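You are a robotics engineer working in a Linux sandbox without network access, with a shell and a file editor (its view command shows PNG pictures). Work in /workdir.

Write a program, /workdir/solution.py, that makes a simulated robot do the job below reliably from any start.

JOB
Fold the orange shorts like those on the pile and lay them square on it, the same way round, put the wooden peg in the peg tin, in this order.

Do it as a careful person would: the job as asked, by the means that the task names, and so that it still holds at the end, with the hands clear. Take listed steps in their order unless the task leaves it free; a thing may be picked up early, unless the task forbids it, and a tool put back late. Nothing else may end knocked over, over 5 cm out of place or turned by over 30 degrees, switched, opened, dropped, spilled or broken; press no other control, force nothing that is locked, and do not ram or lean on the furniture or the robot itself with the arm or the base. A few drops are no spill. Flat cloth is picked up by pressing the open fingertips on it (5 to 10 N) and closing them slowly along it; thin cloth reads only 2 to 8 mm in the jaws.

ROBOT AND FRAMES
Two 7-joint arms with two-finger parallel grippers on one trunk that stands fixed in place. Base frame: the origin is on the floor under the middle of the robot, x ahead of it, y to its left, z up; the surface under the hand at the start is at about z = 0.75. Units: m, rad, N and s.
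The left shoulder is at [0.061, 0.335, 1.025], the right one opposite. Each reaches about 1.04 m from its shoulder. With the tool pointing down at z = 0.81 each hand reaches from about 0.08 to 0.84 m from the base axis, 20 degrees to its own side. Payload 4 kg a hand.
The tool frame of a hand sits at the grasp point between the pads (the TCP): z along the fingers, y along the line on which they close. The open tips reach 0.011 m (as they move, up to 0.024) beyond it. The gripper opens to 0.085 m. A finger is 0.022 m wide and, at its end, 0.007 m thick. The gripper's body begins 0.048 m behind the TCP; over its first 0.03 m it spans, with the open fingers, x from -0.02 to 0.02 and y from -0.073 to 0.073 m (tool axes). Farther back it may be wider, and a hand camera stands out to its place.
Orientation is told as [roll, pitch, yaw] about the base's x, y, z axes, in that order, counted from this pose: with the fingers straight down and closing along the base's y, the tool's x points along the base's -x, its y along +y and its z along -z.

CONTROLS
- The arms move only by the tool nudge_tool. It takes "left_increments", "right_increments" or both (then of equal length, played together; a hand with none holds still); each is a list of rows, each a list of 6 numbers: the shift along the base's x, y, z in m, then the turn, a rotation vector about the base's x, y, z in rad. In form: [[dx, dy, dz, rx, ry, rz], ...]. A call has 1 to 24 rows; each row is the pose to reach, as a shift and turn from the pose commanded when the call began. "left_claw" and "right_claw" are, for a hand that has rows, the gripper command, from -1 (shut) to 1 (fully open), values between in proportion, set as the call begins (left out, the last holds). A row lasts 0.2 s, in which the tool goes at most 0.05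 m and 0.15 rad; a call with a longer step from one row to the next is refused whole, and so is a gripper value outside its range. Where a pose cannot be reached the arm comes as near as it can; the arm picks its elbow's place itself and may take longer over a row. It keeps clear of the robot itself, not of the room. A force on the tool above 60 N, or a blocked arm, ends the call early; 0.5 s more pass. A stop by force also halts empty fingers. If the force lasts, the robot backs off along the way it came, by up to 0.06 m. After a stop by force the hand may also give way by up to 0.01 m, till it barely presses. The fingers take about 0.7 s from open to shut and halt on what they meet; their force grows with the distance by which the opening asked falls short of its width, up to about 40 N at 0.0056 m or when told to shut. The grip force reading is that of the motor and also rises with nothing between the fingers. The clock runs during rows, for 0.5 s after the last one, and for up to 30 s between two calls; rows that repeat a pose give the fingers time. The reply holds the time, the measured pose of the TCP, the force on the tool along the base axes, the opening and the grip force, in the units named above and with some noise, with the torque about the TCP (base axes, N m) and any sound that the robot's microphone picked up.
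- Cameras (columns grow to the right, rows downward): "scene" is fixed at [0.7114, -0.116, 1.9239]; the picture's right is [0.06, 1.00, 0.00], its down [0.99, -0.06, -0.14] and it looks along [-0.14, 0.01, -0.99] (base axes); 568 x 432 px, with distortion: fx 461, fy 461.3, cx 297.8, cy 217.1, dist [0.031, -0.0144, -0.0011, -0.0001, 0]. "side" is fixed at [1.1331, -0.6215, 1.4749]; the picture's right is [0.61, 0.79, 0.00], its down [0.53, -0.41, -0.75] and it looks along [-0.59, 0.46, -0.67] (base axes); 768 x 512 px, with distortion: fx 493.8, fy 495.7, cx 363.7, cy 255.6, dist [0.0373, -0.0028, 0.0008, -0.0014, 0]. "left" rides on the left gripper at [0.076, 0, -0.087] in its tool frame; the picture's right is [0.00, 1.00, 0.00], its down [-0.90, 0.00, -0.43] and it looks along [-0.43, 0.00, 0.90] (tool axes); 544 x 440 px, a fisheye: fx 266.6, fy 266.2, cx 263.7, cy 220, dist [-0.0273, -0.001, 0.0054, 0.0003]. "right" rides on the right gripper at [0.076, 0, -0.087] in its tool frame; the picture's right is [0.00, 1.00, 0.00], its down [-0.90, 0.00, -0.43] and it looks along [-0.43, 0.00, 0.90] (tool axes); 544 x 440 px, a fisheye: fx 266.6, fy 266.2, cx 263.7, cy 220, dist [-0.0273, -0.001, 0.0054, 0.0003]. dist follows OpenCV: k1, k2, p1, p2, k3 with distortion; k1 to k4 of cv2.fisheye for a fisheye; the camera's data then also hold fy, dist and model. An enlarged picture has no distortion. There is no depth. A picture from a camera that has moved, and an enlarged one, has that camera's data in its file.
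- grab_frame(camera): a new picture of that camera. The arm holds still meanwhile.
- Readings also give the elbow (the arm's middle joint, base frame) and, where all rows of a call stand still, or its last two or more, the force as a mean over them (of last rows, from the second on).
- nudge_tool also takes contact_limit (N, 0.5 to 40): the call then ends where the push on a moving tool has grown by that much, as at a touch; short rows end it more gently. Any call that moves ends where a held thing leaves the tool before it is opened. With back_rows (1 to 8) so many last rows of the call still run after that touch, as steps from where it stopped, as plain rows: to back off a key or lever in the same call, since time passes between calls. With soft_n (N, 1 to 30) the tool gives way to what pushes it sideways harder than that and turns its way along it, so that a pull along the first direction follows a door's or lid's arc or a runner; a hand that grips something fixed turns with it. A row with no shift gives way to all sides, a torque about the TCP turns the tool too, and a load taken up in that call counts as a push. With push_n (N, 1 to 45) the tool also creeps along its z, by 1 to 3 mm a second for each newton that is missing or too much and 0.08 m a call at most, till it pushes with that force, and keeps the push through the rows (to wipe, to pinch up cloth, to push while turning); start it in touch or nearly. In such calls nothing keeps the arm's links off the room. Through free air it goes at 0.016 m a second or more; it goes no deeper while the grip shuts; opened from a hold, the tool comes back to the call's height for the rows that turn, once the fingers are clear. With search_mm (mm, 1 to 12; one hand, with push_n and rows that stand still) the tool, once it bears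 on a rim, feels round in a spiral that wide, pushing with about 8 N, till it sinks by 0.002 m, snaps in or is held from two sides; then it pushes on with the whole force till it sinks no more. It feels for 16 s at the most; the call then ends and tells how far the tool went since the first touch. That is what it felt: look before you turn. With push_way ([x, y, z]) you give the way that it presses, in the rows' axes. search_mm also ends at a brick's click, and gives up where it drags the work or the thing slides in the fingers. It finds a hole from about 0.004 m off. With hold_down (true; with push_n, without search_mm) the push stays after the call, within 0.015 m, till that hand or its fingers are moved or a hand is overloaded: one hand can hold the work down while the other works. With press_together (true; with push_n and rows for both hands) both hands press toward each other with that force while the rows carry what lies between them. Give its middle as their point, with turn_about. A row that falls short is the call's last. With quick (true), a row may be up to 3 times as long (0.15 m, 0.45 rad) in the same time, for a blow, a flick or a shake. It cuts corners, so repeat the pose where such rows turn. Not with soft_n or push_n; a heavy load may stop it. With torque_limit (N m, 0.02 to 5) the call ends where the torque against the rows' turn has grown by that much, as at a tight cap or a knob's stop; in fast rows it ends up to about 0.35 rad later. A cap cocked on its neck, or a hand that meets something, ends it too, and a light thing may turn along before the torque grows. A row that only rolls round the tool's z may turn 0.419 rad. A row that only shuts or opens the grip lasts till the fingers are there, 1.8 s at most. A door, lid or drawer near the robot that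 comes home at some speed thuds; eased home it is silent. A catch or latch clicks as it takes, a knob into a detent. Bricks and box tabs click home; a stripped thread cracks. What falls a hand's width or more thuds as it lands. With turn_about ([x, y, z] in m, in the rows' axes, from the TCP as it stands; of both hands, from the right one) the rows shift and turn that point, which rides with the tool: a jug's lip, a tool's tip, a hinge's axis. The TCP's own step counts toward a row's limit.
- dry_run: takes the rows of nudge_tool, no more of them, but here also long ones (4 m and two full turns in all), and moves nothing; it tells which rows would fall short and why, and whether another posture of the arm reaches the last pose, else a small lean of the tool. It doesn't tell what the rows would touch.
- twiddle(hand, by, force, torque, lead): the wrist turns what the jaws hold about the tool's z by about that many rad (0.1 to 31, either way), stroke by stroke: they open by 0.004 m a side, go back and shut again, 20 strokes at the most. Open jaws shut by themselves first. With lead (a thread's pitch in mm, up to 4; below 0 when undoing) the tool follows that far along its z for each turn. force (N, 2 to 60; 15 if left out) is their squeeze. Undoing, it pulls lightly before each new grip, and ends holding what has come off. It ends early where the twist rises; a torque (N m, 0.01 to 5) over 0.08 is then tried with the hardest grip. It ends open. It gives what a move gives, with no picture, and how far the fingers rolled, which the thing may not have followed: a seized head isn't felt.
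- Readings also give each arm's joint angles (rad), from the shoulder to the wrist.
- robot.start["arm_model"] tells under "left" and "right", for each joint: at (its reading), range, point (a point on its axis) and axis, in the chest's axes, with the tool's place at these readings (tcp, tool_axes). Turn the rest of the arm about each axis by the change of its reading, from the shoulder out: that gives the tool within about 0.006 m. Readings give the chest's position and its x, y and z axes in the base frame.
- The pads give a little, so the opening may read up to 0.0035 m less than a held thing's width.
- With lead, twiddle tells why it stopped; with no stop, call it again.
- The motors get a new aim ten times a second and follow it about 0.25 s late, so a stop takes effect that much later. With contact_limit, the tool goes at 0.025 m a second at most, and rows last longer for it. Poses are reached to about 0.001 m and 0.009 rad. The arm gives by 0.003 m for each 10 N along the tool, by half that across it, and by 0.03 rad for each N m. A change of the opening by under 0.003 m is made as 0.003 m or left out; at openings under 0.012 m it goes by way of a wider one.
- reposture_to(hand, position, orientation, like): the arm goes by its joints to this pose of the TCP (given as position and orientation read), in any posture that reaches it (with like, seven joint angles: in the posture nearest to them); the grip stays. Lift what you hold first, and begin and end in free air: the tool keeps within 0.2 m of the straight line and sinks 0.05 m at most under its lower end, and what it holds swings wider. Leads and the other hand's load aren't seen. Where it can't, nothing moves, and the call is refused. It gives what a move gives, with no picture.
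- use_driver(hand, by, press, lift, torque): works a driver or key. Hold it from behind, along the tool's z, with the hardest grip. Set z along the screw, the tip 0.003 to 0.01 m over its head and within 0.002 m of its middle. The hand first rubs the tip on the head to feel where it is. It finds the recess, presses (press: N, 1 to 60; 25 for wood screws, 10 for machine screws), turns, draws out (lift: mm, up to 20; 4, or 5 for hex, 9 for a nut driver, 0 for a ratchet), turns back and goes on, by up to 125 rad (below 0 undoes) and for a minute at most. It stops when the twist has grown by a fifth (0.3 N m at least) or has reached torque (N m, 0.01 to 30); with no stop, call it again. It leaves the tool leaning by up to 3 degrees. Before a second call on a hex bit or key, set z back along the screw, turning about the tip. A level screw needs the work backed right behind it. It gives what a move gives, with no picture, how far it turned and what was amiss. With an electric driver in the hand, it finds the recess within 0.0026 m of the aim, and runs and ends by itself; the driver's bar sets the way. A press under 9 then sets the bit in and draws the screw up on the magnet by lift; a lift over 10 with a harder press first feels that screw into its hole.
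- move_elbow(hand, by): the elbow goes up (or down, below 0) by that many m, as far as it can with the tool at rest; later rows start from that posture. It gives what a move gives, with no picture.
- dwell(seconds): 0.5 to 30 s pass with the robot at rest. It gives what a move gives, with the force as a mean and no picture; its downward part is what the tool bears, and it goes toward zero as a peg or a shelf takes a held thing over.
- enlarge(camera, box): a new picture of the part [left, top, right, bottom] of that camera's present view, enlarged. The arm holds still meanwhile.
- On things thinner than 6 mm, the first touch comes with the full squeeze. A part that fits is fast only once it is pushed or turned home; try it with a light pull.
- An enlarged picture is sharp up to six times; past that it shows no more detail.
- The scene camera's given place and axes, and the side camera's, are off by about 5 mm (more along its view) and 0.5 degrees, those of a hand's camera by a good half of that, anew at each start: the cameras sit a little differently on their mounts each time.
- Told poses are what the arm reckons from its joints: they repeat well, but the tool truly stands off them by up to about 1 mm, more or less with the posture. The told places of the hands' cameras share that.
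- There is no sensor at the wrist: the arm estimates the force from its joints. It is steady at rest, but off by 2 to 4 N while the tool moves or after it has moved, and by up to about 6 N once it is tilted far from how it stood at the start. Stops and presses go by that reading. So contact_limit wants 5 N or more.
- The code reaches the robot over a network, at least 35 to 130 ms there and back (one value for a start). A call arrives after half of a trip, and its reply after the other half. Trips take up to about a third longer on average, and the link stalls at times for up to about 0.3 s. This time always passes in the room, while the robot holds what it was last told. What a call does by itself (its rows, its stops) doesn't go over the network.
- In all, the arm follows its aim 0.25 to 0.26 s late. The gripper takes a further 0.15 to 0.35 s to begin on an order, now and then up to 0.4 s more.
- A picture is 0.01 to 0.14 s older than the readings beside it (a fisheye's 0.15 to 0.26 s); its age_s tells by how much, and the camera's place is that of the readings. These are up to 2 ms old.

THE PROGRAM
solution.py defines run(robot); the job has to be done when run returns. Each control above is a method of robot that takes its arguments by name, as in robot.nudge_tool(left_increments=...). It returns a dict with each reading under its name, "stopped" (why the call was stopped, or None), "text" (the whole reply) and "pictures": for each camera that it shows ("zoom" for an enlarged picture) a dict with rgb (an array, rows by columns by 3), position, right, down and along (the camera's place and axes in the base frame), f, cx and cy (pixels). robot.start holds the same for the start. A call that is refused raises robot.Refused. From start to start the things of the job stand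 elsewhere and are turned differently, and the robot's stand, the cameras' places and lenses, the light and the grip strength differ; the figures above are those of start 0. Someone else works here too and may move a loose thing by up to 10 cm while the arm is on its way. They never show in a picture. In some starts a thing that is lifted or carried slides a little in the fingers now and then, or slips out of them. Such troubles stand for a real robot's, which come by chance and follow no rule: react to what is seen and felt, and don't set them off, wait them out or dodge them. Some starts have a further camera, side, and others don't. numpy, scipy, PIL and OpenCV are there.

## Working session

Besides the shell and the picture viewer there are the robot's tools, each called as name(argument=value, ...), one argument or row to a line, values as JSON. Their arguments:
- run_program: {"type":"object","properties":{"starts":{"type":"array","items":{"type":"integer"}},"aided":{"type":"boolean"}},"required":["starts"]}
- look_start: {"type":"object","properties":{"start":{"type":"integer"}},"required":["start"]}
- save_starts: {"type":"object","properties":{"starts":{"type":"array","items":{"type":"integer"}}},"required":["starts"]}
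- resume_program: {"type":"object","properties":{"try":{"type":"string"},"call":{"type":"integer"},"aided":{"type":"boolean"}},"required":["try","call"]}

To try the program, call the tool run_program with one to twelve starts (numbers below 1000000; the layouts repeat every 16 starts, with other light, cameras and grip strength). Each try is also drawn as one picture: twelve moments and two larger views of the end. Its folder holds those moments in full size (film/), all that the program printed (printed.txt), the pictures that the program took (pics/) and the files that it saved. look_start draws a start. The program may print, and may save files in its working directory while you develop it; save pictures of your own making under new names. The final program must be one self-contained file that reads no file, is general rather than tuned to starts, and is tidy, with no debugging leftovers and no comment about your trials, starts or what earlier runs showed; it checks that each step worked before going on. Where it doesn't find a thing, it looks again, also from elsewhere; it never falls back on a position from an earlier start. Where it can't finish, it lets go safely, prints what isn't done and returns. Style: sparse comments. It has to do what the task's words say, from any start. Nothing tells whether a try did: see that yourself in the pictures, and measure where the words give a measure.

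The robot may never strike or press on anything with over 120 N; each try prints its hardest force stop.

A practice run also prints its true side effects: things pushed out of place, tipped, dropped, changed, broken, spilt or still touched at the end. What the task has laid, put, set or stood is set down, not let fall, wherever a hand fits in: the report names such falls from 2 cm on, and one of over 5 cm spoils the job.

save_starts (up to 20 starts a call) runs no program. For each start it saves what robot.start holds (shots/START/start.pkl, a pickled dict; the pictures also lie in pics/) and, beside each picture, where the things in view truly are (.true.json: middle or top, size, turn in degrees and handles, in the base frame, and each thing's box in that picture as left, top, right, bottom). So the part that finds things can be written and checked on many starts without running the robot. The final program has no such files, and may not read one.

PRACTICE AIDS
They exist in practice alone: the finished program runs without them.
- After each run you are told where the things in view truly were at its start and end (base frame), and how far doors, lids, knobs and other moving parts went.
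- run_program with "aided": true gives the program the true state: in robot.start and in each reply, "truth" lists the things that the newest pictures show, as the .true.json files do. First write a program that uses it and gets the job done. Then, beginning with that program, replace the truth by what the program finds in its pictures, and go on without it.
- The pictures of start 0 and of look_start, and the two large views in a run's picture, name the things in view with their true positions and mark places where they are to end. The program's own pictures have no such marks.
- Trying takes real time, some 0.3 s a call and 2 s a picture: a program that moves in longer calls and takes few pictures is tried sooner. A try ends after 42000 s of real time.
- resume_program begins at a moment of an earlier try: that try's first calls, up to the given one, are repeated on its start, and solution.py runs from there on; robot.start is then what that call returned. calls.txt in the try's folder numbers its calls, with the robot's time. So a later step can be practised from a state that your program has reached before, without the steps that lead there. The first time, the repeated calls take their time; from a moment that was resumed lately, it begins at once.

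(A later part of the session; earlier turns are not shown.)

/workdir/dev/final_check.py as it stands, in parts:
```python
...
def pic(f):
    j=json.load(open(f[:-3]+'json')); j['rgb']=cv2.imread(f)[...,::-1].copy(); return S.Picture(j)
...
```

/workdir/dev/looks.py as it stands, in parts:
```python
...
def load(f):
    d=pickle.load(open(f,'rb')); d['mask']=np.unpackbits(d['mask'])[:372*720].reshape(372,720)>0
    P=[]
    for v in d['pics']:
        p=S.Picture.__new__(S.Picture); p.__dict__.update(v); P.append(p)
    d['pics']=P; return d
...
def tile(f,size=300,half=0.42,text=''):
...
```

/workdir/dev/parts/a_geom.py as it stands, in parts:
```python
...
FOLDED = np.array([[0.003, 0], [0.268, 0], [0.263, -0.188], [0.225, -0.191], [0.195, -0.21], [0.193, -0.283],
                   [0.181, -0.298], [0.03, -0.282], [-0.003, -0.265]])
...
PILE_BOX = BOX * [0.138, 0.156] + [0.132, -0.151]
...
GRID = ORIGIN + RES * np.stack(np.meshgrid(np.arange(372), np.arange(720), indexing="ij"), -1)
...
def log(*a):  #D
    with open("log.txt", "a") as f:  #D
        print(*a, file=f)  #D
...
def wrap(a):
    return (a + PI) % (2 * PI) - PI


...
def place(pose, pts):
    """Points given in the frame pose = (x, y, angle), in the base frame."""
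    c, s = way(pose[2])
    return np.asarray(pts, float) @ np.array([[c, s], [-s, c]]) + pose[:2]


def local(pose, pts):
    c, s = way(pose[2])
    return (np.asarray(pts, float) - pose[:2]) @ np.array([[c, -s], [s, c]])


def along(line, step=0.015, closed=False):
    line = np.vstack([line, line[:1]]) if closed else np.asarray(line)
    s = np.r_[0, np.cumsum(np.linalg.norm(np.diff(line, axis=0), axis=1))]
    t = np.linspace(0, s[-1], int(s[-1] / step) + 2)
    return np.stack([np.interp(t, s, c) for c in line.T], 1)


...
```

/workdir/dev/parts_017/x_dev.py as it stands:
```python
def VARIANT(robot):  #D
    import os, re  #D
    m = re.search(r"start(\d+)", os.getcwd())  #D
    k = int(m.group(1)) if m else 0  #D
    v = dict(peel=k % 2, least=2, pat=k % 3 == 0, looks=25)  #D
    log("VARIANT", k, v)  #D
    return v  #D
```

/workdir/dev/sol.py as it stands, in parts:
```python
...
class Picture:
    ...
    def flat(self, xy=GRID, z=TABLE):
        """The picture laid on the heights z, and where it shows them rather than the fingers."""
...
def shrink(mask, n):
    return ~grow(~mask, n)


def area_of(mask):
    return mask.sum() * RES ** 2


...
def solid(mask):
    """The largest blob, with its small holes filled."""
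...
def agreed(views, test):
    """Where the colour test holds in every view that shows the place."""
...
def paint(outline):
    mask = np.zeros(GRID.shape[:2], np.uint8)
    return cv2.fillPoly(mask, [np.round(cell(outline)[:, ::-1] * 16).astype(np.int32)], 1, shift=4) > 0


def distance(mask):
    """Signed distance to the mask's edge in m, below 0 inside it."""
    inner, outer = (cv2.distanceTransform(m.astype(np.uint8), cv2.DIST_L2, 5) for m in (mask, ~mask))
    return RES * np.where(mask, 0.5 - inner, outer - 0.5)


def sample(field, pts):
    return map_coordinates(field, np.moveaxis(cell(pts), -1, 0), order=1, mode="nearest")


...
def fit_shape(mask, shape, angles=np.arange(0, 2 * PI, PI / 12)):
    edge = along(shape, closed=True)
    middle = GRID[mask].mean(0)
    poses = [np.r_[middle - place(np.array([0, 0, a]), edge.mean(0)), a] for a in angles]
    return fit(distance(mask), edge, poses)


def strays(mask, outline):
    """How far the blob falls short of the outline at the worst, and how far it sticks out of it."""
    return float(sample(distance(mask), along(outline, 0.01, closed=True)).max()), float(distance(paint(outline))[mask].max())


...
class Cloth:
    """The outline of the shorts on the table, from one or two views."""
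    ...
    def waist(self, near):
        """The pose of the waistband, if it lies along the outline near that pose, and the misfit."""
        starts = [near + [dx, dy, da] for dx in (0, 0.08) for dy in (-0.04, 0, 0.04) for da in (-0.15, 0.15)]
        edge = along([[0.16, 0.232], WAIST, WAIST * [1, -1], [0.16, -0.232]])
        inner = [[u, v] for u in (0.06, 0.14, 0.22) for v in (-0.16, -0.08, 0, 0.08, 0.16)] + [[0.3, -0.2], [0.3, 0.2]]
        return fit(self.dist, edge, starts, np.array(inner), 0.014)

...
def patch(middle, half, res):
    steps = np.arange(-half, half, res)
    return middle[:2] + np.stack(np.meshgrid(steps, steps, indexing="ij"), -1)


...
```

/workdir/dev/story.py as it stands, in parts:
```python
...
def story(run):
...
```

View /tmp/s.png

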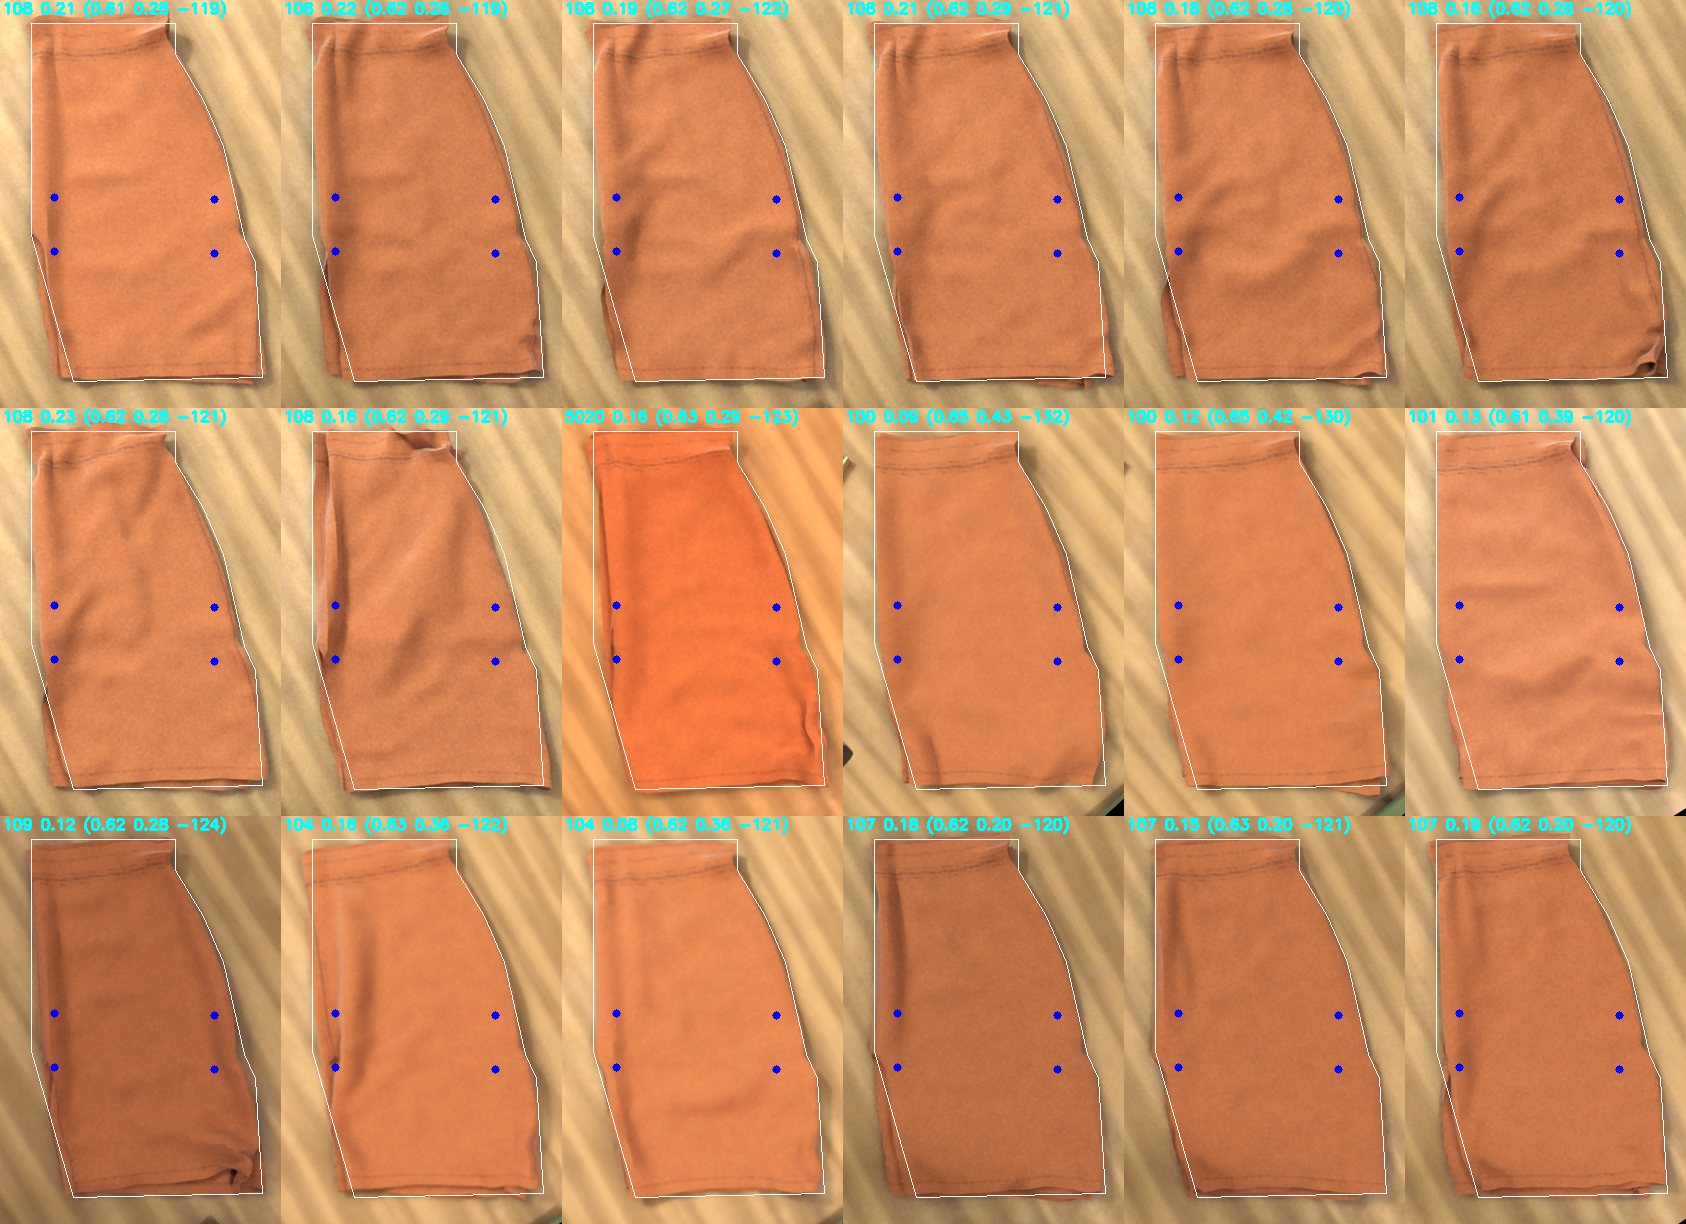

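```bash
cd /workdir; cat > /tmp/reg.py <<'E'
import sys,glob,json; sys.path.insert(0,'/workdir/dev')
import numpy as np,cv2,sol as S,pickle
from final_check import pic
from story import story
np.set_printoptions(linewidth=220,suppress=True,precision=1)
def edge(c,lie,p,d):
    t=np.arange(-0.05,0.05,0.001); pts=np.array(p)+t[:,None]*np.array(d); s=S.sample(c.dist,S.place(lie,pts))
    k=np.nonzero(s<0)[0]; return t[k[-1]] if len(k) else np.nan
out=[]
for r in sorted(glob.glob('/workdir/runs/033_*')+glob.glob('/workdir/runs/032_*'),key=lambda r:int(r.split('start')[1])%16):
    run=r.split('/')[-1]
    fs=sorted(glob.glob(f'{r}/pics/*_zoom.png'),key=lambda f:int(f.split('/')[-1].split('_')[0]))
    J=[json.load(open(f[:-3]+'json')) for f in fs]
    ok=[1.15<j['position'][2]<1.32 and j['position'][1]<0.1 for j in J]
    for i in range(9,len(J)-2):
        if not(all(ok[i:i+3]) and J[i-1]['position'][2]>1.32): continue
        G=pic(fs[i]); green=S.solid(S.agreed([G.flat(z=S.PILE_TOP)],S.is_green)&(S.GRID[...,0]>0.22))
        if S.area_of(green)<0.03: continue
        pile,mis=S.fit_shape(green,S.FOLDED); dist=S.distance(S.paint(S.place(pile,S.PILE_BOX)))-0.004
        P=[pic(f) for f in fs[i+1:i+3]]; views=[p.flat(z=S.PILE_TOP+0.005) for p in P]
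        mask=S.solid(S.agreed(views,S.is_orange)&(dist<0.06))
        if S.area_of(mask)<0.04: continue
        c=S.Cloth([pic(f).flat(z=0.753) for f in fs[i-2:i]])
        lie,m=S.fit_shape(c.mask,S.HALF)
        E=[np.mean([edge(c,lie,(u,0),(0,-1)) for u in us]) for us in ((0.02,0.04),(0.12,0.16),(0.24,0.26,0.28))]
        E+=[edge(c,lie,(0.44,0.048),(0,-1)),np.mean([edge(c,lie,(u,0.273),(0,1)) for u in (0.24,0.26,0.28)]),edge(c,lie,(0.43,0.298),(0,1))]
        E+=[np.mean([edge(c,lie,(0,v),(-1,0)) for v in vs]) for vs in ((0.02,0.04),(0.14,0.16))]+[edge(c,lie,(0.462,0.2),(1,0))]
        uv=S.local(pile,S.GRID[mask]); beyond=np.array([S.PILE_BOX.min(0)-uv.min(0),uv.max(0)-S.PILE_BOX.max(0)])
        short,o=S.strays(mask,S.place(pile,S.FOLDED)); ex=max(beyond.max()-0.011,-beyond.min()-0.02,np.abs(beyond.sum(0)).max()-0.017,short-0.02,o-0.022)
        fit,mis=S.fit_shape(mask,S.FOLDED,[pile[2]]); cc=S.FOLDED.mean(0); d=S.local(pile,S.place(fit,cc))-cc
        u,v=uv.T; cf=v[(u>0.01)&(u<0.05)].max(); cn=v[u>0.21].max()
        Y=np.r_[1000*d,np.degrees(S.wrap(fit[2]-pile[2])),1000*cf,1000*cn,1000*beyond.ravel(),1000*ex]
        print('%2d %-6s'%(int(run.split('start')[1])%16,run[9:]),'crease w/m/c/h %3.0f %3.0f %3.0f %3.0f outer %3.0f %3.0f waist %3.0f %3.0f hem %3.0f'%tuple(1000*np.array(E)),'| du %3.0f dv %3.0f deg %4.1f cf %3.0f cn %3.0f bey %3.0f %3.0f %3.0f %3.0f ex %3.0f'%tuple(Y),'pile %.2f %.2f %.0f'%(pile[0],pile[1],np.degrees(pile[2])))
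        out.append(dict(run=run,E=1000*np.array(E),Y=Y,pile=pile,lie=lie,mask=np.packbits(mask)))
pickle.dump(out,open('/tmp/reg.pkl','wb'))
E
python3 /tmp/reg.py
```

```text
 0 5024   crease w/m/c/h   3  -1  -8  11 outer  -3   2 waist   5   1 hem   1 | du   5 dv  -6 deg  1.0 cf  -4 cn  -6 bey  -1  -1  11  -9 ex   0 pile 0.36 -0.31 -3
 1 113    crease w/m/c/h   3   1 -10  13 outer   1   3 waist   2   5 hem   4 | du  11 dv  -9 deg  5.0 cf -21 cn   1 bey  -1   2   8  -4 ex   3 pile 0.32 -0.25 20
 1 113    crease w/m/c/h   2   1  -5  20 outer   0  15 waist   3   3 hem   3 | du  -1 dv  -4 deg  0.2 cf   0 cn   2 bey   4   5  -2  -3 ex  -6 pile 0.32 -0.25 20
 2 50     crease w/m/c/h   5 -10 -14  32 outer  -3   4 waist  -1  10 hem   4 | du   6 dv  -1 deg  6.7 cf -20 cn  11 bey   6 -19   8   6 ex   1 pile 0.29 -0.30 1
 3 5011   crease w/m/c/h   4   3  -4   8 outer  -1   6 waist   1   2 hem  -3 | du  -6 dv -11 deg -3.2 cf  -1 cn -15 bey   5   1   9  -6 ex   1 pile 0.29 -0.18 -0
 4 100    crease w/m/c/h  -0  -4 -11  11 outer  -3  -5 waist  -3   3 hem   0 | du   1 dv  -6 deg  1.5 cf  -9 cn  -7 bey  -1  -9  -3 -10 ex   2 pile 0.40 -0.15 -1
 4 100    crease w/m/c/h   4  -3 -10  12 outer  -4   9 waist  -2   6 hem  -1 | du  -1 dv  -7 deg  0.6 cf -12 cn  -5 bey   2  -6  -4 -10 ex  -1 pile 0.40 -0.15 -1
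 4 5028   crease w/m/c/h   2   0  -4   8 outer  -1  13 waist  -1   2 hem  -1 | du  -7 dv  -9 deg -2.7 cf  -1 cn -12 bey   7   2   3  -6 ex  -4 pile 0.40 -0.14 1
 5 101    crease w/m/c/h   2   1  -4  20 outer  -2   4 waist  -2   3 hem  -3 | du  -8 dv  -7 deg -2.9 cf  -3 cn -12 bey   7  -6  -6  -8 ex  -3 pile 0.30 -0.18 -1
 5 5013   crease w/m/c/h  -2  -2  -3  12 outer  -2   4 waist  -1   1 hem  -3 | du -12 dv  -6 deg -4.7 cf   3 cn -13 bey  13   3   4  -2 ex   2 pile 0.29 -0.18 -1
 6 102    crease w/m/c/h   5   2   0  25 outer  -1   6 waist   4   1 hem   6 | du  -2 dv  -0 deg  1.0 cf   0 cn   7 bey   2  -8  -5   2 ex   1 pile 0.36 -0.40 19
 6 102    crease w/m/c/h   7   1  -0  32 outer   2   0 waist   3  -0 hem   1 | du  -1 dv   3 deg  3.4 cf  -4 cn  10 bey   4 -16  -3   5 ex  -2 pile 0.36 -0.40 19
 6 5014   crease w/m/c/h -10  -4   8  -2 outer  -1  10 waist   4  -2 hem  -3 | du  -3 dv  -5 deg -0.2 cf  -3 cn  -7 bey   3   0   4  -7 ex  -7 pile 0.36 -0.40 19
 7 103    crease w/m/c/h   8   1  -5  13 outer   1   7 waist   1   3 hem  -3 | du  -2 dv  -7 deg -1.0 cf  -1 cn  -3 bey   3  -6   5  -6 ex   0 pile 0.49 -0.13 -9
 7 55     crease w/m/c/h   0  -0  -2  20 outer  -1   8 waist   2   4 hem   7 | du  -5 dv   0 deg -1.0 cf   9 cn   1 bey   8   4  -3   4 ex  -3 pile 0.53 -0.13 -19
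 8 104    crease w/m/c/h  14   6  -4  20 outer   2  -1 waist  -4   7 hem   7 | du   7 dv   6 deg  3.6 cf   1 cn  17 bey  -2 -12   6  12 ex   1 pile 0.38 -0.25 3
 8 104    crease w/m/c/h   7   0   1  12 outer   3   1 waist  -3   2 hem  -4 | du   4 dv  -2 deg -0.2 cf   2 cn   2 bey  -3  -2   6  -3 ex  -5 pile 0.38 -0.25 3
 8 5000   crease w/m/c/h   1   1  -1  11 outer   1  11 waist   5   1 hem  -4 | du  -2 dv  -7 deg -0.5 cf  -5 cn -11 bey  -1   2  -1 -10 ex  -6 pile 0.39 -0.25 3
 9 105    crease w/m/c/h   9   0 -14  16 outer  -4   4 waist  -7   8 hem   3 | du   7 dv   0 deg  7.0 cf -14 cn  13 bey   1  -8  -0   8 ex   1 pile 0.34 -0.29 13
 9 105    crease w/m/c/h  10   1 -10  20 outer  -2   1 waist  -4   4 hem   2 | du  11 dv -10 deg  3.6 cf -19 cn  -5 bey  -2  -6   9 -10 ex   5 pile 0.34 -0.29 13
 9 105    crease w/m/c/h   5  -7 -21   9 outer  -1   9 waist   6  13 hem   3 | du   9 dv -12 deg  5.0 cf -25 cn  -6 bey  -0  -1  14 -11 ex   7 pile 0.34 -0.29 13
 9 105    crease w/m/c/h   6   0 -11   8 outer  -0  -2 waist -11   2 hem  -3 | du   2 dv  -8 deg  4.7 cf -17 cn  -3 bey   3  -2  -7  -8 ex   1 pile 0.34 -0.29 13
10 106    crease w/m/c/h   1   0  -2  10 outer   1  11 waist   6  -3 hem   0 | du  -2 dv  -5 deg -1.2 cf  -2 cn  -9 bey   1 -13   4  -7 ex   3 pile 0.38 -0.31 -16
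10 106    crease w/m/c/h   4  -2  -5  14 outer  -4   8 waist   5   4 hem   2 | du  -2 dv -10 deg -1.2 cf  -9 cn -11 bey   3   2   6 -13 ex  -5 pile 0.38 -0.31 -16
10 58     crease w/m/c/h  -4 -24 -24  16 outer  -5   4 waist  -1   3 hem  -2 | du   4 dv  -3 deg  0.9 cf -28 cn  16 bey  -4  -9  10  11 ex   9 pile 0.39 -0.31 -17
10 5034   crease w/m/c/h  -1  -1   1  25 outer   1  13 waist   2   7 hem   1 | du   4 dv   1 deg  1.4 cf   1 cn  10 bey  -4   0   5   5 ex   1 pile 0.38 -0.31 -16
11 107    crease w/m/c/h   3  -1   5  34 outer   0   5 waist   4  11 hem   4 | du   1 dv   8 deg  5.6 cf  -0 cn  18 bey   5 -19  -7  13 ex  10 pile 0.29 -0.38 4
11 107    crease w/m/c/h   3   2   4  15 outer   4   5 waist   3   8 hem   4 | du  -1 dv   3 deg  4.0 cf   1 cn  15 bey   5  -7  -5  10 ex   2 pile 0.29 -0.38 4
11 107    crease w/m/c/h   7  -4  -8  31 outer  -1   5 waist   5  10 hem   4 | du   1 dv   4 deg  3.2 cf  -2 cn  13 bey   5 -20  -2   8 ex   0 pile 0.29 -0.38 4
12 108    crease w/m/c/h   1   0   0  23 outer   1   8 waist   9  15 hem   3 | du   6 dv  -1 deg  0.7 cf   2 cn   4 bey  -7  -4  13  -1 ex   2 pile 0.35 -0.32 1
12 108    crease w/m/c/h   4  -2 -13  31 outer  -2   5 waist   7  11 hem   2 | du  10 dv  -1 deg  1.5 cf -25 cn   4 bey  -7 -12  13  -1 ex   9 pile 0.35 -0.32 1
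12 108    crease w/m/c/h   6  -2 -14  22 outer  -4   6 waist   4   7 hem   1 | du   7 dv  -8 deg  3.9 cf -23 cn  -1 bey  -2  -9  11  -6 ex   4 pile 0.35 -0.32 1
12 108    crease w/m/c/h   4  -3 -16  13 outer  -3  13 waist   2   8 hem   3 | du   7 dv -17 deg  2.8 cf -26 cn -11 bey  -2 -14   6 -16 ex  13 pile 0.35 -0.32 1
12 108    crease w/m/c/h   5  -4 -14  31 outer  -4   5 waist  -1   7 hem   0 | du  11 dv -21 deg -0.7 cf -21 cn -21 bey  -8  -4  16 -26 ex  13 pile 0.35 -0.32 1
12 108    crease w/m/c/h   5  -8 -15  16 outer  -4   1 waist   1   2 hem   2 | du   6 dv -11 deg  2.8 cf -26 cn  -4 bey  -3  -4   7  -9 ex   7 pile 0.35 -0.32 1
12 108    crease w/m/c/h   3  -3 -13  27 outer  -4  10 waist   3   6 hem   2 | du  -0 dv  -2 deg -0.5 cf -19 cn  51 bey  -3  -9  47  46 ex  36 pile 0.35 -0.32 1
12 108    crease w/m/c/h  -2   0  -5  16 outer  -1  13 waist   3  -4 hem  -4 | du   5 dv  -1 deg  0.7 cf   2 cn   0 bey  -8  -5   7  -2 ex  -4 pile 0.34 -0.31 -0
12 5020   crease w/m/c/h   5  -7 -11   8 outer  -3   3 waist   0   4 hem  -3 | du   7 dv -12 deg  0.4 cf -14 cn -13 bey  -7  -1  17 -18 ex   6 pile 0.35 -0.32 0
13 109    crease w/m/c/h   6  -2  -9  10 outer  -4   8 waist  -3   5 hem   1 | du  -1 dv  -6 deg  0.5 cf  -5 cn  -3 bey   1  -2   4  -8 ex  -7 pile 0.28 -0.30 6
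14 110    crease w/m/c/h   3   2 -10  27 outer   2   4 waist   9   1 hem  10 | du  -1 dv  -7 deg  1.1 cf -11 cn  -2 bey   2   6   5  -7 ex   2 pile 0.30 -0.30 2
14 110    crease w/m/c/h   5   2 -12  22 outer  -2   5 waist   7   3 hem   4 | du   5 dv  -8 deg  4.0 cf -20 cn  -2 bey   2  -1   4  -7 ex   1 pile 0.30 -0.30 1
```

```bash
cd /workdir; cat > /tmp/reg2.py <<'E'
import sys; sys.path.insert(0,'/workdir/dev')
import numpy as np,cv2,sol as S,pickle
np.set_printoptions(linewidth=220,suppress=True,precision=2)
D=[d for d in pickle.load(open('/tmp/reg.pkl','rb')) if d['Y'][-1]<30]
E=np.array([d['E'] for d in D]); Y=np.array([d['Y'] for d in D])
names='cw cm cc ch oc oh w0 w1 hem'.split()
print('   ',names)
for k,n in enumerate('du dv deg cf cn'.split()): print(n,'mean %.1f sd %.1f'%(Y[:,k].mean(),Y[:,k].std()),np.array([np.corrcoef(E[:,j],Y[:,k])[0,1] for j in range(9)]))
R=[]
for d in D:
    m=np.unpackbits(d['mask'])[:372*720].reshape(372,720)>0
    c=max(cv2.findContours(m.astype(np.uint8),cv2.RETR_EXTERNAL,cv2.CHAIN_APPROX_NONE)[0],key=len)[:,0]
    d['rim']=S.local(d['pile'],S.GRID[c[:,1],c[:,0]])
ref=S.along(S.FOLDED,0.01,closed=True); F=np.float32(S.FOLDED*1000); cc=S.FOLDED.mean(0)
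def excess(rim,corr):
    uv=S.place(np.r_[cc+np.array(corr[:2])/1000,np.radians(corr[2])],rim-cc)
    b=np.array([S.PILE_BOX.min(0)-uv.min(0),uv.max(0)-S.PILE_BOX.max(0)]); P=np.float32(uv*1000)
    short=max(-cv2.pointPolygonTest(P,tuple(map(float,p*1000)),True) for p in ref)/1000-0.0012
    out=max(-cv2.pointPolygonTest(F,tuple(map(float,p)),True) for p in P[::3])/1000-0.001
    return 1000*np.array([b.max()-0.011,-b.min()-0.02,np.abs(b.sum(0)).max()-0.017,short-0.02,out-0.022])
def score(C,tag):
    X=np.array([excess(d['rim'],c) for d,c in zip(D,C)]); x=X.max(1)
    print('%-28s'%tag,'<0: %d  <1: %d <3: %d <5: %d of %d mean %.1f'%((x<0).sum(),(x<1).sum(),(x<3).sum(),(x<5).sum(),len(x),x.mean()),'over by kind',(X>0).sum(0))
if __name__=='__main__':
    score(np.zeros((len(D),3)),'as is')
    for c in ([0,2,0],[0,4,0],[-2,0,0],[-2,3,0],[-2,3,-1],[-2,2,-1.5]): score([c]*len(D),str(c))
    score(-Y[:,:3],'perfect')
    for cols in ([2],[2,7],[2,3,7],[0,2,3,7],[2,3,6,7]):
        A=np.c_[np.ones(len(D)),E[:,cols]]; C=[]
        for i in range(len(D)):
            k=np.array([d['run']!=D[i]['run'] for d in D]); C.append(-A[i]@np.linalg.lstsq(A[k],Y[k,:3],rcond=None)[0])
        C=np.array(C); print([names[c] for c in cols],'resid sd',(Y[:,:3]+C).std(0)); print(np.linalg.lstsq(A,Y[:,:3],rcond=None)[0].T)
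        score(C,'ff'); score(C+[0,-2,0],'ff dv-2')
E
python3 /tmp/reg2.py
```

```text
    ['cw', 'cm', 'cc', 'ch', 'oc', 'oh', 'w0', 'w1', 'hem']
du mean 2.0 sd 5.5 [ 0.38 -0.2  -0.54  0.25 -0.19 -0.22 -0.01  0.46  0.24]
dv mean -5.1 sd 5.9 [ 0.04  0.17  0.48  0.4   0.47 -0.11  0.08  0.15  0.3 ]
deg mean 1.4 sd 2.7 [ 0.42 -0.09 -0.33  0.35  0.02 -0.32 -0.1   0.48  0.48]
cf mean -8.8 sd 10.3 [-0.17  0.54  0.85 -0.06  0.55  0.22  0.09 -0.28 -0.07]
cn mean -0.9 sd 9.7 [ 0.19 -0.09  0.11  0.49  0.31 -0.18  0.02  0.36  0.47]
as is                        <0: 13  <1: 19 <3: 30 <5: 31 of 40 mean 1.4 over by kind [10  2  5 18  6]
[0, 2, 0]                    <0: 17  <1: 20 <3: 30 <5: 33 of 40 mean 1.1 over by kind [12  4  5 13  6]
[0, 4, 0]                    <0: 16  <1: 18 <3: 28 <5: 33 of 40 mean 1.1 over by kind [14  4  5 13  5]
[-2, 0, 0]                   <0: 15  <1: 23 <3: 29 <5: 33 of 40 mean 1.2 over by kind [ 8  2  5 18  4]
[-2, 3, 0]                   <0: 17  <1: 22 <3: 27 <5: 34 of 40 mean 1.0 over by kind [11  4  5 15  4]
[-2, 3, -1]                  <0: 20  <1: 22 <3: 32 <5: 35 of 40 mean 0.5 over by kind [10  4  9 11  1]
[-2, 2, -1.5]                <0: 19  <1: 25 <3: 32 <5: 35 of 40 mean 0.4 over by kind [11  4  7  9  1]
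perfect                      <0: 23  <1: 25 <3: 30 <5: 35 of 40 mean -0.5 over by kind [ 3  2 11  3  4]
['cc'] resid sd [4.98 5.66 2.83]
[[-0.97 -0.42]
 [-2.22  0.41]
 [ 0.55 -0.13]]
ff                           <0: 19  <1: 23 <3: 29 <5: 33 of 40 mean 1.1 over by kind [13  3  9  6  2]
ff dv-2                      <0: 19  <1: 25 <3: 31 <5: 35 of 40 mean 0.7 over by kind [11  3  9  7  2]
['cc', 'w1'] resid sd [4.55 5.75 2.75]
[[-2.42 -0.36  0.46]
 [-3.53  0.47  0.41]
 [-0.33 -0.09  0.28]]
ff                           <0: 15  <1: 21 <3: 28 <5: 32 of 40 mean 1.4 over by kind [12  4 11  9  5]
ff dv-2                      <0: 18  <1: 23 <3: 29 <5: 33 of 40 mean 1.0 over by kind [ 9  3 11  9  6]
['cc', 'ch', 'w1'] resid sd [4.64 5.44 2.79]
[[-3.32 -0.36  0.06  0.4 ]
 [-7.17  0.45  0.26  0.18]
 [-1.17 -0.09  0.06  0.22]]
ff                           <0: 18  <1: 22 <3: 28 <5: 33 of 40 mean 1.2 over by kind [11  3 12  8  5]
ff dv-2                      <0: 20  <1: 24 <3: 32 <5: 33 of 40 mean 0.8 over by kind [ 9  1 12  8  5]
['cw', 'cc', 'ch', 'w1'] resid sd [4.84 5.85 2.82]
[[-3.31  0.24 -0.34  0.04  0.35]
 [-7.17  0.02  0.45  0.26  0.17]
 [-1.16  0.15 -0.07  0.04  0.2 ]]
ff                           <0: 17  <1: 22 <3: 28 <5: 33 of 40 mean 1.4 over by kind [11  3  9  8  5]
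ff dv-2                      <0: 20  <1: 25 <3: 32 <5: 33 of 40 mean 1.0 over by kind [9 2 9 8 5]
['cc', 'ch', 'w0', 'w1'] resid sd [4.85 5.32 2.87]
[[-3.32 -0.37  0.06  0.03  0.39]
 [-7.21  0.47  0.28 -0.2   0.19]
 [-1.19 -0.08  0.07 -0.1   0.23]]
ff                           <0: 17  <1: 22 <3: 30 <5: 33 of 40 mean 1.1 over by kind [10  4 13  9  4]
ff dv-2                      <0: 18  <1: 25 <3: 32 <5: 33 of 40 mean 0.8 over by kind [ 9  2 13  9  4]
```

```bash
cd /workdir; cat > /tmp/kn.py <<'E'
import sys,glob,json; sys.path.insert(0,'/workdir/dev')
import numpy as np,cv2,sol as S,pickle
from final_check import pic
from story import story
out=[]
for r in sorted(glob.glob('/workdir/runs/033_*')+glob.glob('/workdir/runs/025_*')):
    run=r.split('/')[-1]; st=story(run); prev=None
    for k,(kind,f) in enumerate(st):
        if kind!='look': prev=None; continue
        P=[pic(x) for x in f]; V=[p.flat(z=0.753) for p in P]
        try: c=S.Cloth(V)
        except S.Trouble: prev=None; continue
        if prev is not None and prev[0].area>0.185 and c.area<0.135:
            out.append(dict(run=run,k=k,f=prev[1],half=f))
        prev=(c,f)
pickle.dump(out,open('/tmp/kn.pkl','wb')); print(len(out))
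E
ls runs | cut -c1-3 | uniq -c | tail -14; time python3 /tmp/kn.py
```

```text
     12 017
     12 021
      4 022
      2 023
     12 024
     12 025
      1 026
      1 027
      1 028
      1 029
      1 030
      1 031
     12 032
     12 033
54
real	1m9.038s
user	1m1.171s
sys	0m4.321s
```

```bash
cd /workdir; cat > /tmp/kn2.py <<'E'
import sys,glob,json; sys.path.insert(0,'/workdir/dev')
import numpy as np,cv2,sol as S,pickle,os
from final_check import pic
if not os.path.exists('/tmp/kn2.pkl'):
    D=pickle.load(open('/tmp/kn.pkl','rb'))
    for d in D:
        V=[pic(x).flat(z=0.753) for x in d['f']]; c=S.Cloth(V)
        d['lie'],d['mis']=min((c.waist(np.array([x,c.middle[1],0.])) for x in (0.33,0.47)),key=lambda f:f[1]); d['V']=V; d['mask']=c.mask
    pickle.dump(D,open('/tmp/kn2.pkl','wb'))
D=pickle.load(open('/tmp/kn2.pkl','rb')); L=[]
for d in D:
    uv=S.local(d['lie'],S.GRID.reshape(-1,2)).reshape(S.GRID.shape)
    maps=[]
    for rgb,valid in d['V']:
        m=S.shrink(d['mask']&S.shrink(valid,2),2); w=m.astype(np.float32)
        l=np.log(rgb[...,0].astype(np.float32)+rgb[...,1]+10)
        g=lambda s: cv2.GaussianBlur(l*w,(0,0),s)/np.maximum(cv2.GaussianBlur(w,(0,0),s),1e-3)
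        e=np.abs(l-g(3))*m
        maps.append(cv2.GaussianBlur(e,(0,0),4))
    e=np.maximum(*maps)
    for s in (1,-1):
        z=(uv[...,0]>0.36)&(s*uv[...,1]>0.16)&d['mask']
        k=np.unravel_index(np.argmax(e*z),e.shape); p=S.GRID[k]
        L.append((e[k],d['run'],d['k'],p,d['f'][0 if s>0 else 1]))
L.sort(key=lambda t:-t[0]); print(np.round([1000*t[0] for t in L]))
ims=[]
for e,run,k,p,f in L[:40]:
    im=np.ascontiguousarray(pic(f).flat(S.patch(p,0.08,0.0008),0.755)[0][:200,:200,::-1])
    cv2.putText(im,'%s:%s %d %.0f'%(run[1:3],run[9:],k,1000*e),(2,13),0,0.5,(255,255,0),2); ims.append(im)
cols=8; cv2.imwrite('/tmp/s.png',np.vstack([np.hstack(ims[i:i+cols]) for i in range(0,len(ims),cols)]))
E
python3 /tmp/kn2.py
```

```text
[133. 129. 107. 103. 101. 100.  98.  93.  87.  84.  83.  77.  75.  74.  74.  73.  72.  70.  69.  69.  69.  68.  68.  66.  60.  58.  57.  57.  57.  56.  55.  54.  54.  53.  50.  47.  46.  46.  45.
  45.  45.  45.  42.  42.  41.  40.  40.  39.  39.  37.  37.  37.  37.  37.  36.  36.  35.  35.  35.  34.  34.  34.  34.  33.  33.  33.  33.  32.  32.  32.  32.  31.  31.  31.  29.  29.  28.  28.
  27.  27.  27.  27.  25.  25.  25.  24.  23.  22.  22.  22.  21.  21.  21.  20.  20.  19.  19.  19.  18.  18.  18.  18.  17.  17.  17.  16.  16.  15.]
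```

View /tmp/s.png

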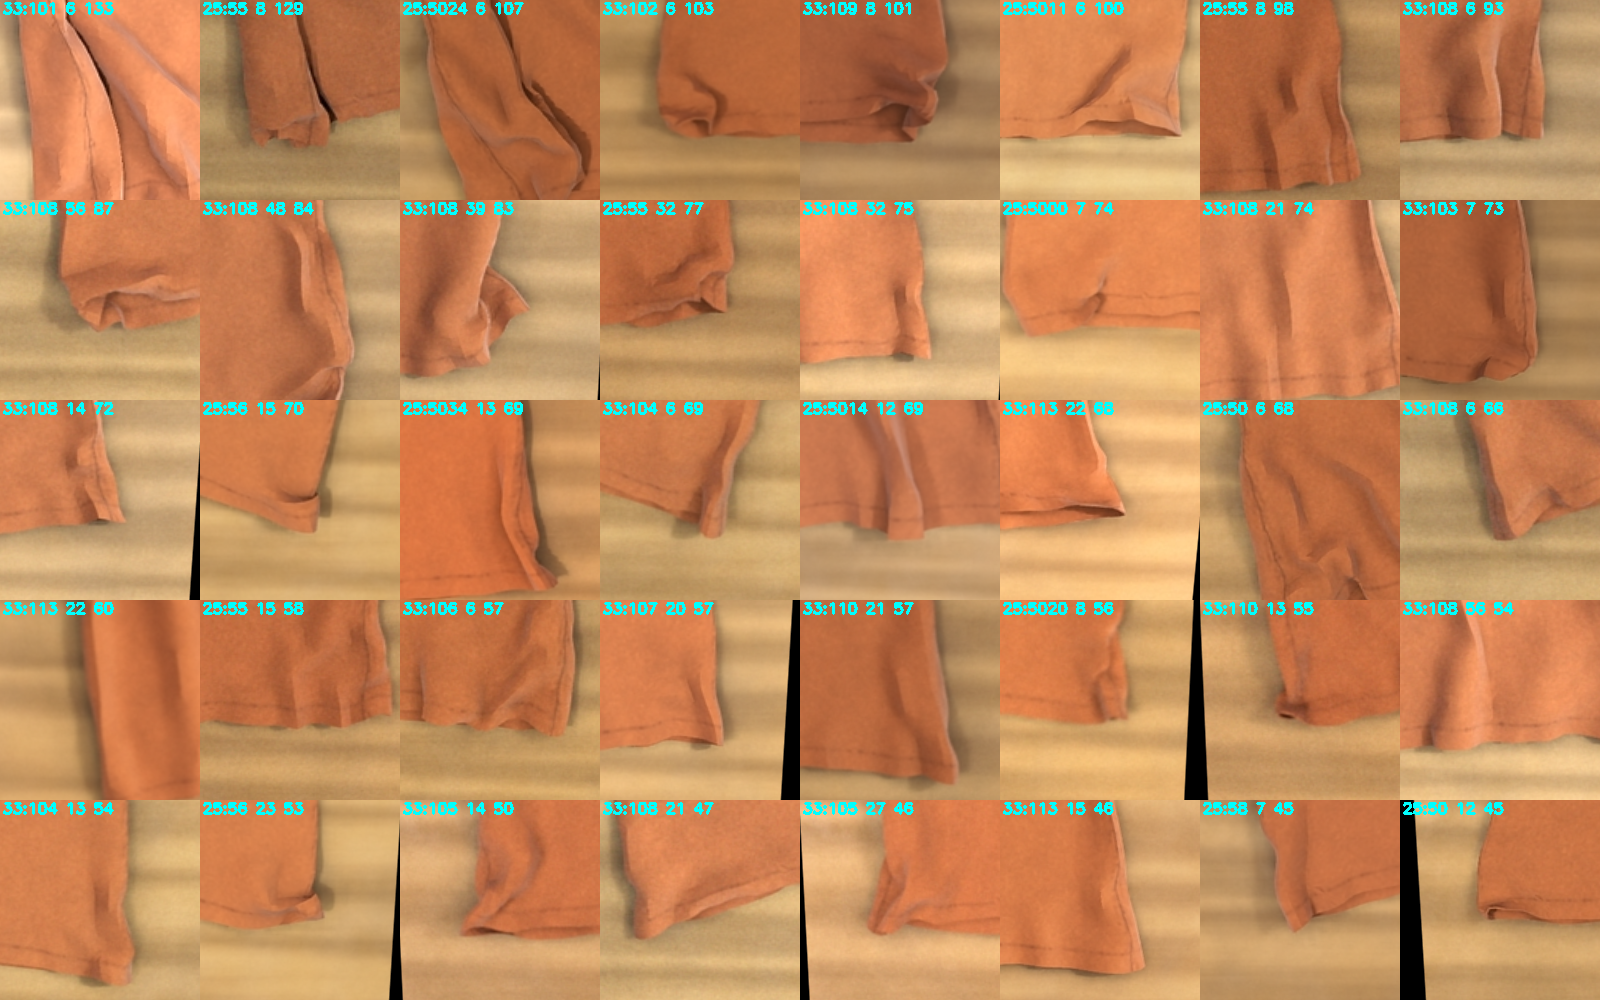

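```bash
cd /workdir; cat > /tmp/reg3.py <<'E'
exec(open('/tmp/reg2.py').read().split("if __name__")[0])
c=np.clip(E[:,2],-20,0)
opts={'as is':np.zeros((len(D),3)),'const':np.tile([-2,2.5,-1.2],(len(D),1)),
 'ff':np.c_[0.3*c,-0.4*c,0.15*c],'ff+':np.c_[0.3*c,1-0.4*c,-0.4+0.13*c],'ff2':np.c_[0.4*c,-0.55*c,0.18*c],'ff3':np.c_[0.3*c,-0.3*c,0.2*c]}
for n,C in opts.items(): score(C,n)
lay=[int(d['run'].split('start')[1])%16 for d in D]
for l in sorted(set(lay)):
    print('%2d'%l,' | '.join(' '.join('%3.0f'%excess(D[i]['rim'],C[i]).max() for i in range(len(D)) if lay[i]==l) for C in opts.values()))
E
python3 /tmp/reg3.py; grep -n "#D" dev/parts/d_job.py | head -40; cat dev/parts/x_dev.py | head -40
```

```text
    ['cw', 'cm', 'cc', 'ch', 'oc', 'oh', 'w0', 'w1', 'hem']
du mean 2.0 sd 5.5 [ 0.38 -0.2  -0.54  0.25 -0.19 -0.22 -0.01  0.46  0.24]
dv mean -5.1 sd 5.9 [ 0.04  0.17  0.48  0.4   0.47 -0.11  0.08  0.15  0.3 ]
deg mean 1.4 sd 2.7 [ 0.42 -0.09 -0.33  0.35  0.02 -0.32 -0.1   0.48  0.48]
cf mean -8.8 sd 10.3 [-0.17  0.54  0.85 -0.06  0.55  0.22  0.09 -0.28 -0.07]
cn mean -0.9 sd 9.7 [ 0.19 -0.09  0.11  0.49  0.31 -0.18  0.02  0.36  0.47]
as is                        <0: 13  <1: 19 <3: 30 <5: 31 of 40 mean 1.4 over by kind [10  2  5 18  6]
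const                        <0: 19  <1: 24 <3: 32 <5: 35 of 40 mean 0.4 over by kind [10  4  9 11  1]
ff                           <0: 19  <1: 26 <3: 33 <5: 35 of 40 mean 0.2 over by kind [9 2 9 8 2]
ff+                          <0: 19  <1: 24 <3: 33 <5: 34 of 40 mean 0.4 over by kind [10  4 10  6  1]
ff2                          <0: 20  <1: 25 <3: 32 <5: 34 of 40 mean 0.4 over by kind [9 3 9 6 2]
ff3                          <0: 19  <1: 25 <3: 34 <5: 35 of 40 mean 0.1 over by kind [9 2 9 9 2]
 0   0 |  -0 |  -1 |  -0 |  -1 |  -0
 1   3  -6 |  -2  -4 |  -4  -5 |  -4  -5 |  -5  -5 |  -3  -5
 2   1 |   1 |   4 |   5 |   6 |   2
 3   1 |   1 |   0 |   0 |  -0 |   0
 4   2  -1  -4 |   2   0  -0 |   2   0  -2 |   1   0  -1 |   1   0  -1 |   0   0  -2
 5  -3   2 |  -2   4 |  -3   3 |  -3   3 |  -3   3 |  -3   3
 6   0  -2  -7 |  -3  -1  -5 |   0  -2  -7 |  -0  -2  -6 |   0  -2  -7 |   0  -2  -7
 7  -0  -3 |  -3  -1 |  -2  -3 |  -2  -3 |  -3  -3 |  -2  -3
 8   1  -5  -6 |   1  -6  -7 |   1  -5  -6 |   2  -5  -7 |   2  -5  -6 |   1  -5  -6
 9   1   5   7   1 |  -2   2   3  -4 |  -0   1   2  -3 |   0   1   2  -2 |   1   1   3  -1 |  -3   2   4  -5
10   3  -5   9   1 |   1  -4   8   1 |   3  -5  10   1 |   2  -4  11   1 |   2  -5  11   1 |   2  -4   6   1
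11  10   2   0 |   8   3   2 |  10   2   3 |  10   2   4 |  10   2   4 |  10   2   2
12   2   9   4  13  13   7  -4   6 |   2   4   0  14  10   1  -3   7 |   2   0   0  15   8  -2  -3   7 |   3   0   0  15   8  -2  -3   7 |   2  -0   1  16   7  -1  -4   6 |   2   1   1  16   7  -1  -3   8
13  -7 |  -7 |  -8 |  -8 |  -7 |  -7
14   3   1 |  -0  -3 |  -1  -7 |  -1  -7 |  -2  -7 |  -1  -6
11:        self.shots = 0  #D
31:            log("PILE MOVED")  #D
35:        self.shots += 1  #D
36:        t = self.rig.truth  #D
37:        log("LOOK %d area %.3f" % (self.shots, cloth.area), t and ([np.round(c, 3).tolist() for c in t["own_corners"]], t["neck"], t["lies_open"], t["top_z"]))  #D
38:        pickle.dump(dict(mask=np.packbits(cloth.mask), truth=t, pics=[vars(p) for p in pictures], site=self.site, pile=self.pile, tin=self.tin, peg=self.peg, moves=self.moves, left_at=self.left_at, half_site=self.half_site, off=rig.camera_off), open("look%02d.pkl" % self.shots, "wb"))  #D
63:            log("PILE", found.round(3), round(misfit, 2))  #D
81:                log("TIN", found.round(3))  #D
93:                log("PEG", self.peg.round(3), [round(f[0]) for f in found])  #D
100:            log("TIN MOVED", found.round(3))  #D
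139:        log("SITE", self.site.round(3), "cost %.5f" % cost.min())  #D
147:        log("SITE2", self.half_site.round(3), "cost %.5f" % cost.min())  #D
206:        log("PAIR gap %.3f" % arm_gap(grips), left.p.round(2), right.p.round(2), *[g.round(3) for g in grips.values()])  #D
227:        log("HELD", *["%.1f" % (1000 * rig.width(h)) for h in grips])  #D
302:        log("SPAN %.3f from %.3f" % (self.bar()[4], norm(line)), taut)  #D
359:        log("SPAN %.3f from %.3f" % (span, self.bar()[4]))  #D
386:        log("  at", h, q.round(2))  #D
413:                log("ACT wipe", s)  #D
426:        log("RIDGE", *["%.1f" % (1000 * self.rig.width(h)) for h in HANDS])  #D
432:        log("SLIT", middle.round(3), width.round(3))  #D
439:        log("VARIANT", LEG_GRIP, 0.07, 0.06, "width", width[0], "middle", round(middle[0], 3))  #D
445:        log("  at", waist.round(3), round(middle[0], 3), "gap %.3f" % arm_gap(grips), *[g.round(2) for g in grips.values()])  #D
457:        log("LAID", *["%.1f" % (1000 * self.rig.width(h)) for h in HANDS])  #D
489:        pictures = []  #D
494:            pictures.append(picture)  #D
502:        self.shots += 1  #D
503:        log("LOOK %d pile" % self.shots, "beyond", (1000 * beyond.ravel()).round(), "short %.3f out %.3f excess %.3f" % (short, out, excess), self.pile_moved(views, 0.008), self.rig.truth)  #D
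504:        pickle.dump(dict(mask=np.packbits(mask), truth=self.rig.truth, pics=[vars(p) for p in pictures], pile=self.pile), open("look%02d.pkl" % self.shots, "wb"))  #D
508:        log("ACT", move)  #D
520:            log("HALF", lie.round(3), "misfit %.2f short %.3f out %.3f" % (misfit, short, out), "off", local(self.half_site, lie[:2]).round(3))  #D
521:            if self.moves[-1] == "halve":  #D
522:                cr = sample(cloth.dist, place(lie, np.array([[0.02, 0], [0.12, 0], [0.2, 0], [0.27, 0], [0.44, 0.048]])))  #D
523:                log("BULGE %.3f" % ((cr[0] + cr[4]) / 2 - cr[1:4].mean()), (1000 * cr).round())  #D
530:            log("WAIST", lie.round(3), "misfit %.2f" % misfit, len(rows) and (rows[0].round(3), rows[-1].round(3)))  #D
550:                    if self.shots > 22:  #D
551:                        break  #D
552:                if self.shots > 32:  #D
553:                    break  #D
557:                log("TROUBLE", trouble)  #D
571:        log("PEG HELD", rig.width("left"))  #Dcat: dev/parts/x_dev.py: No such file or directory
```

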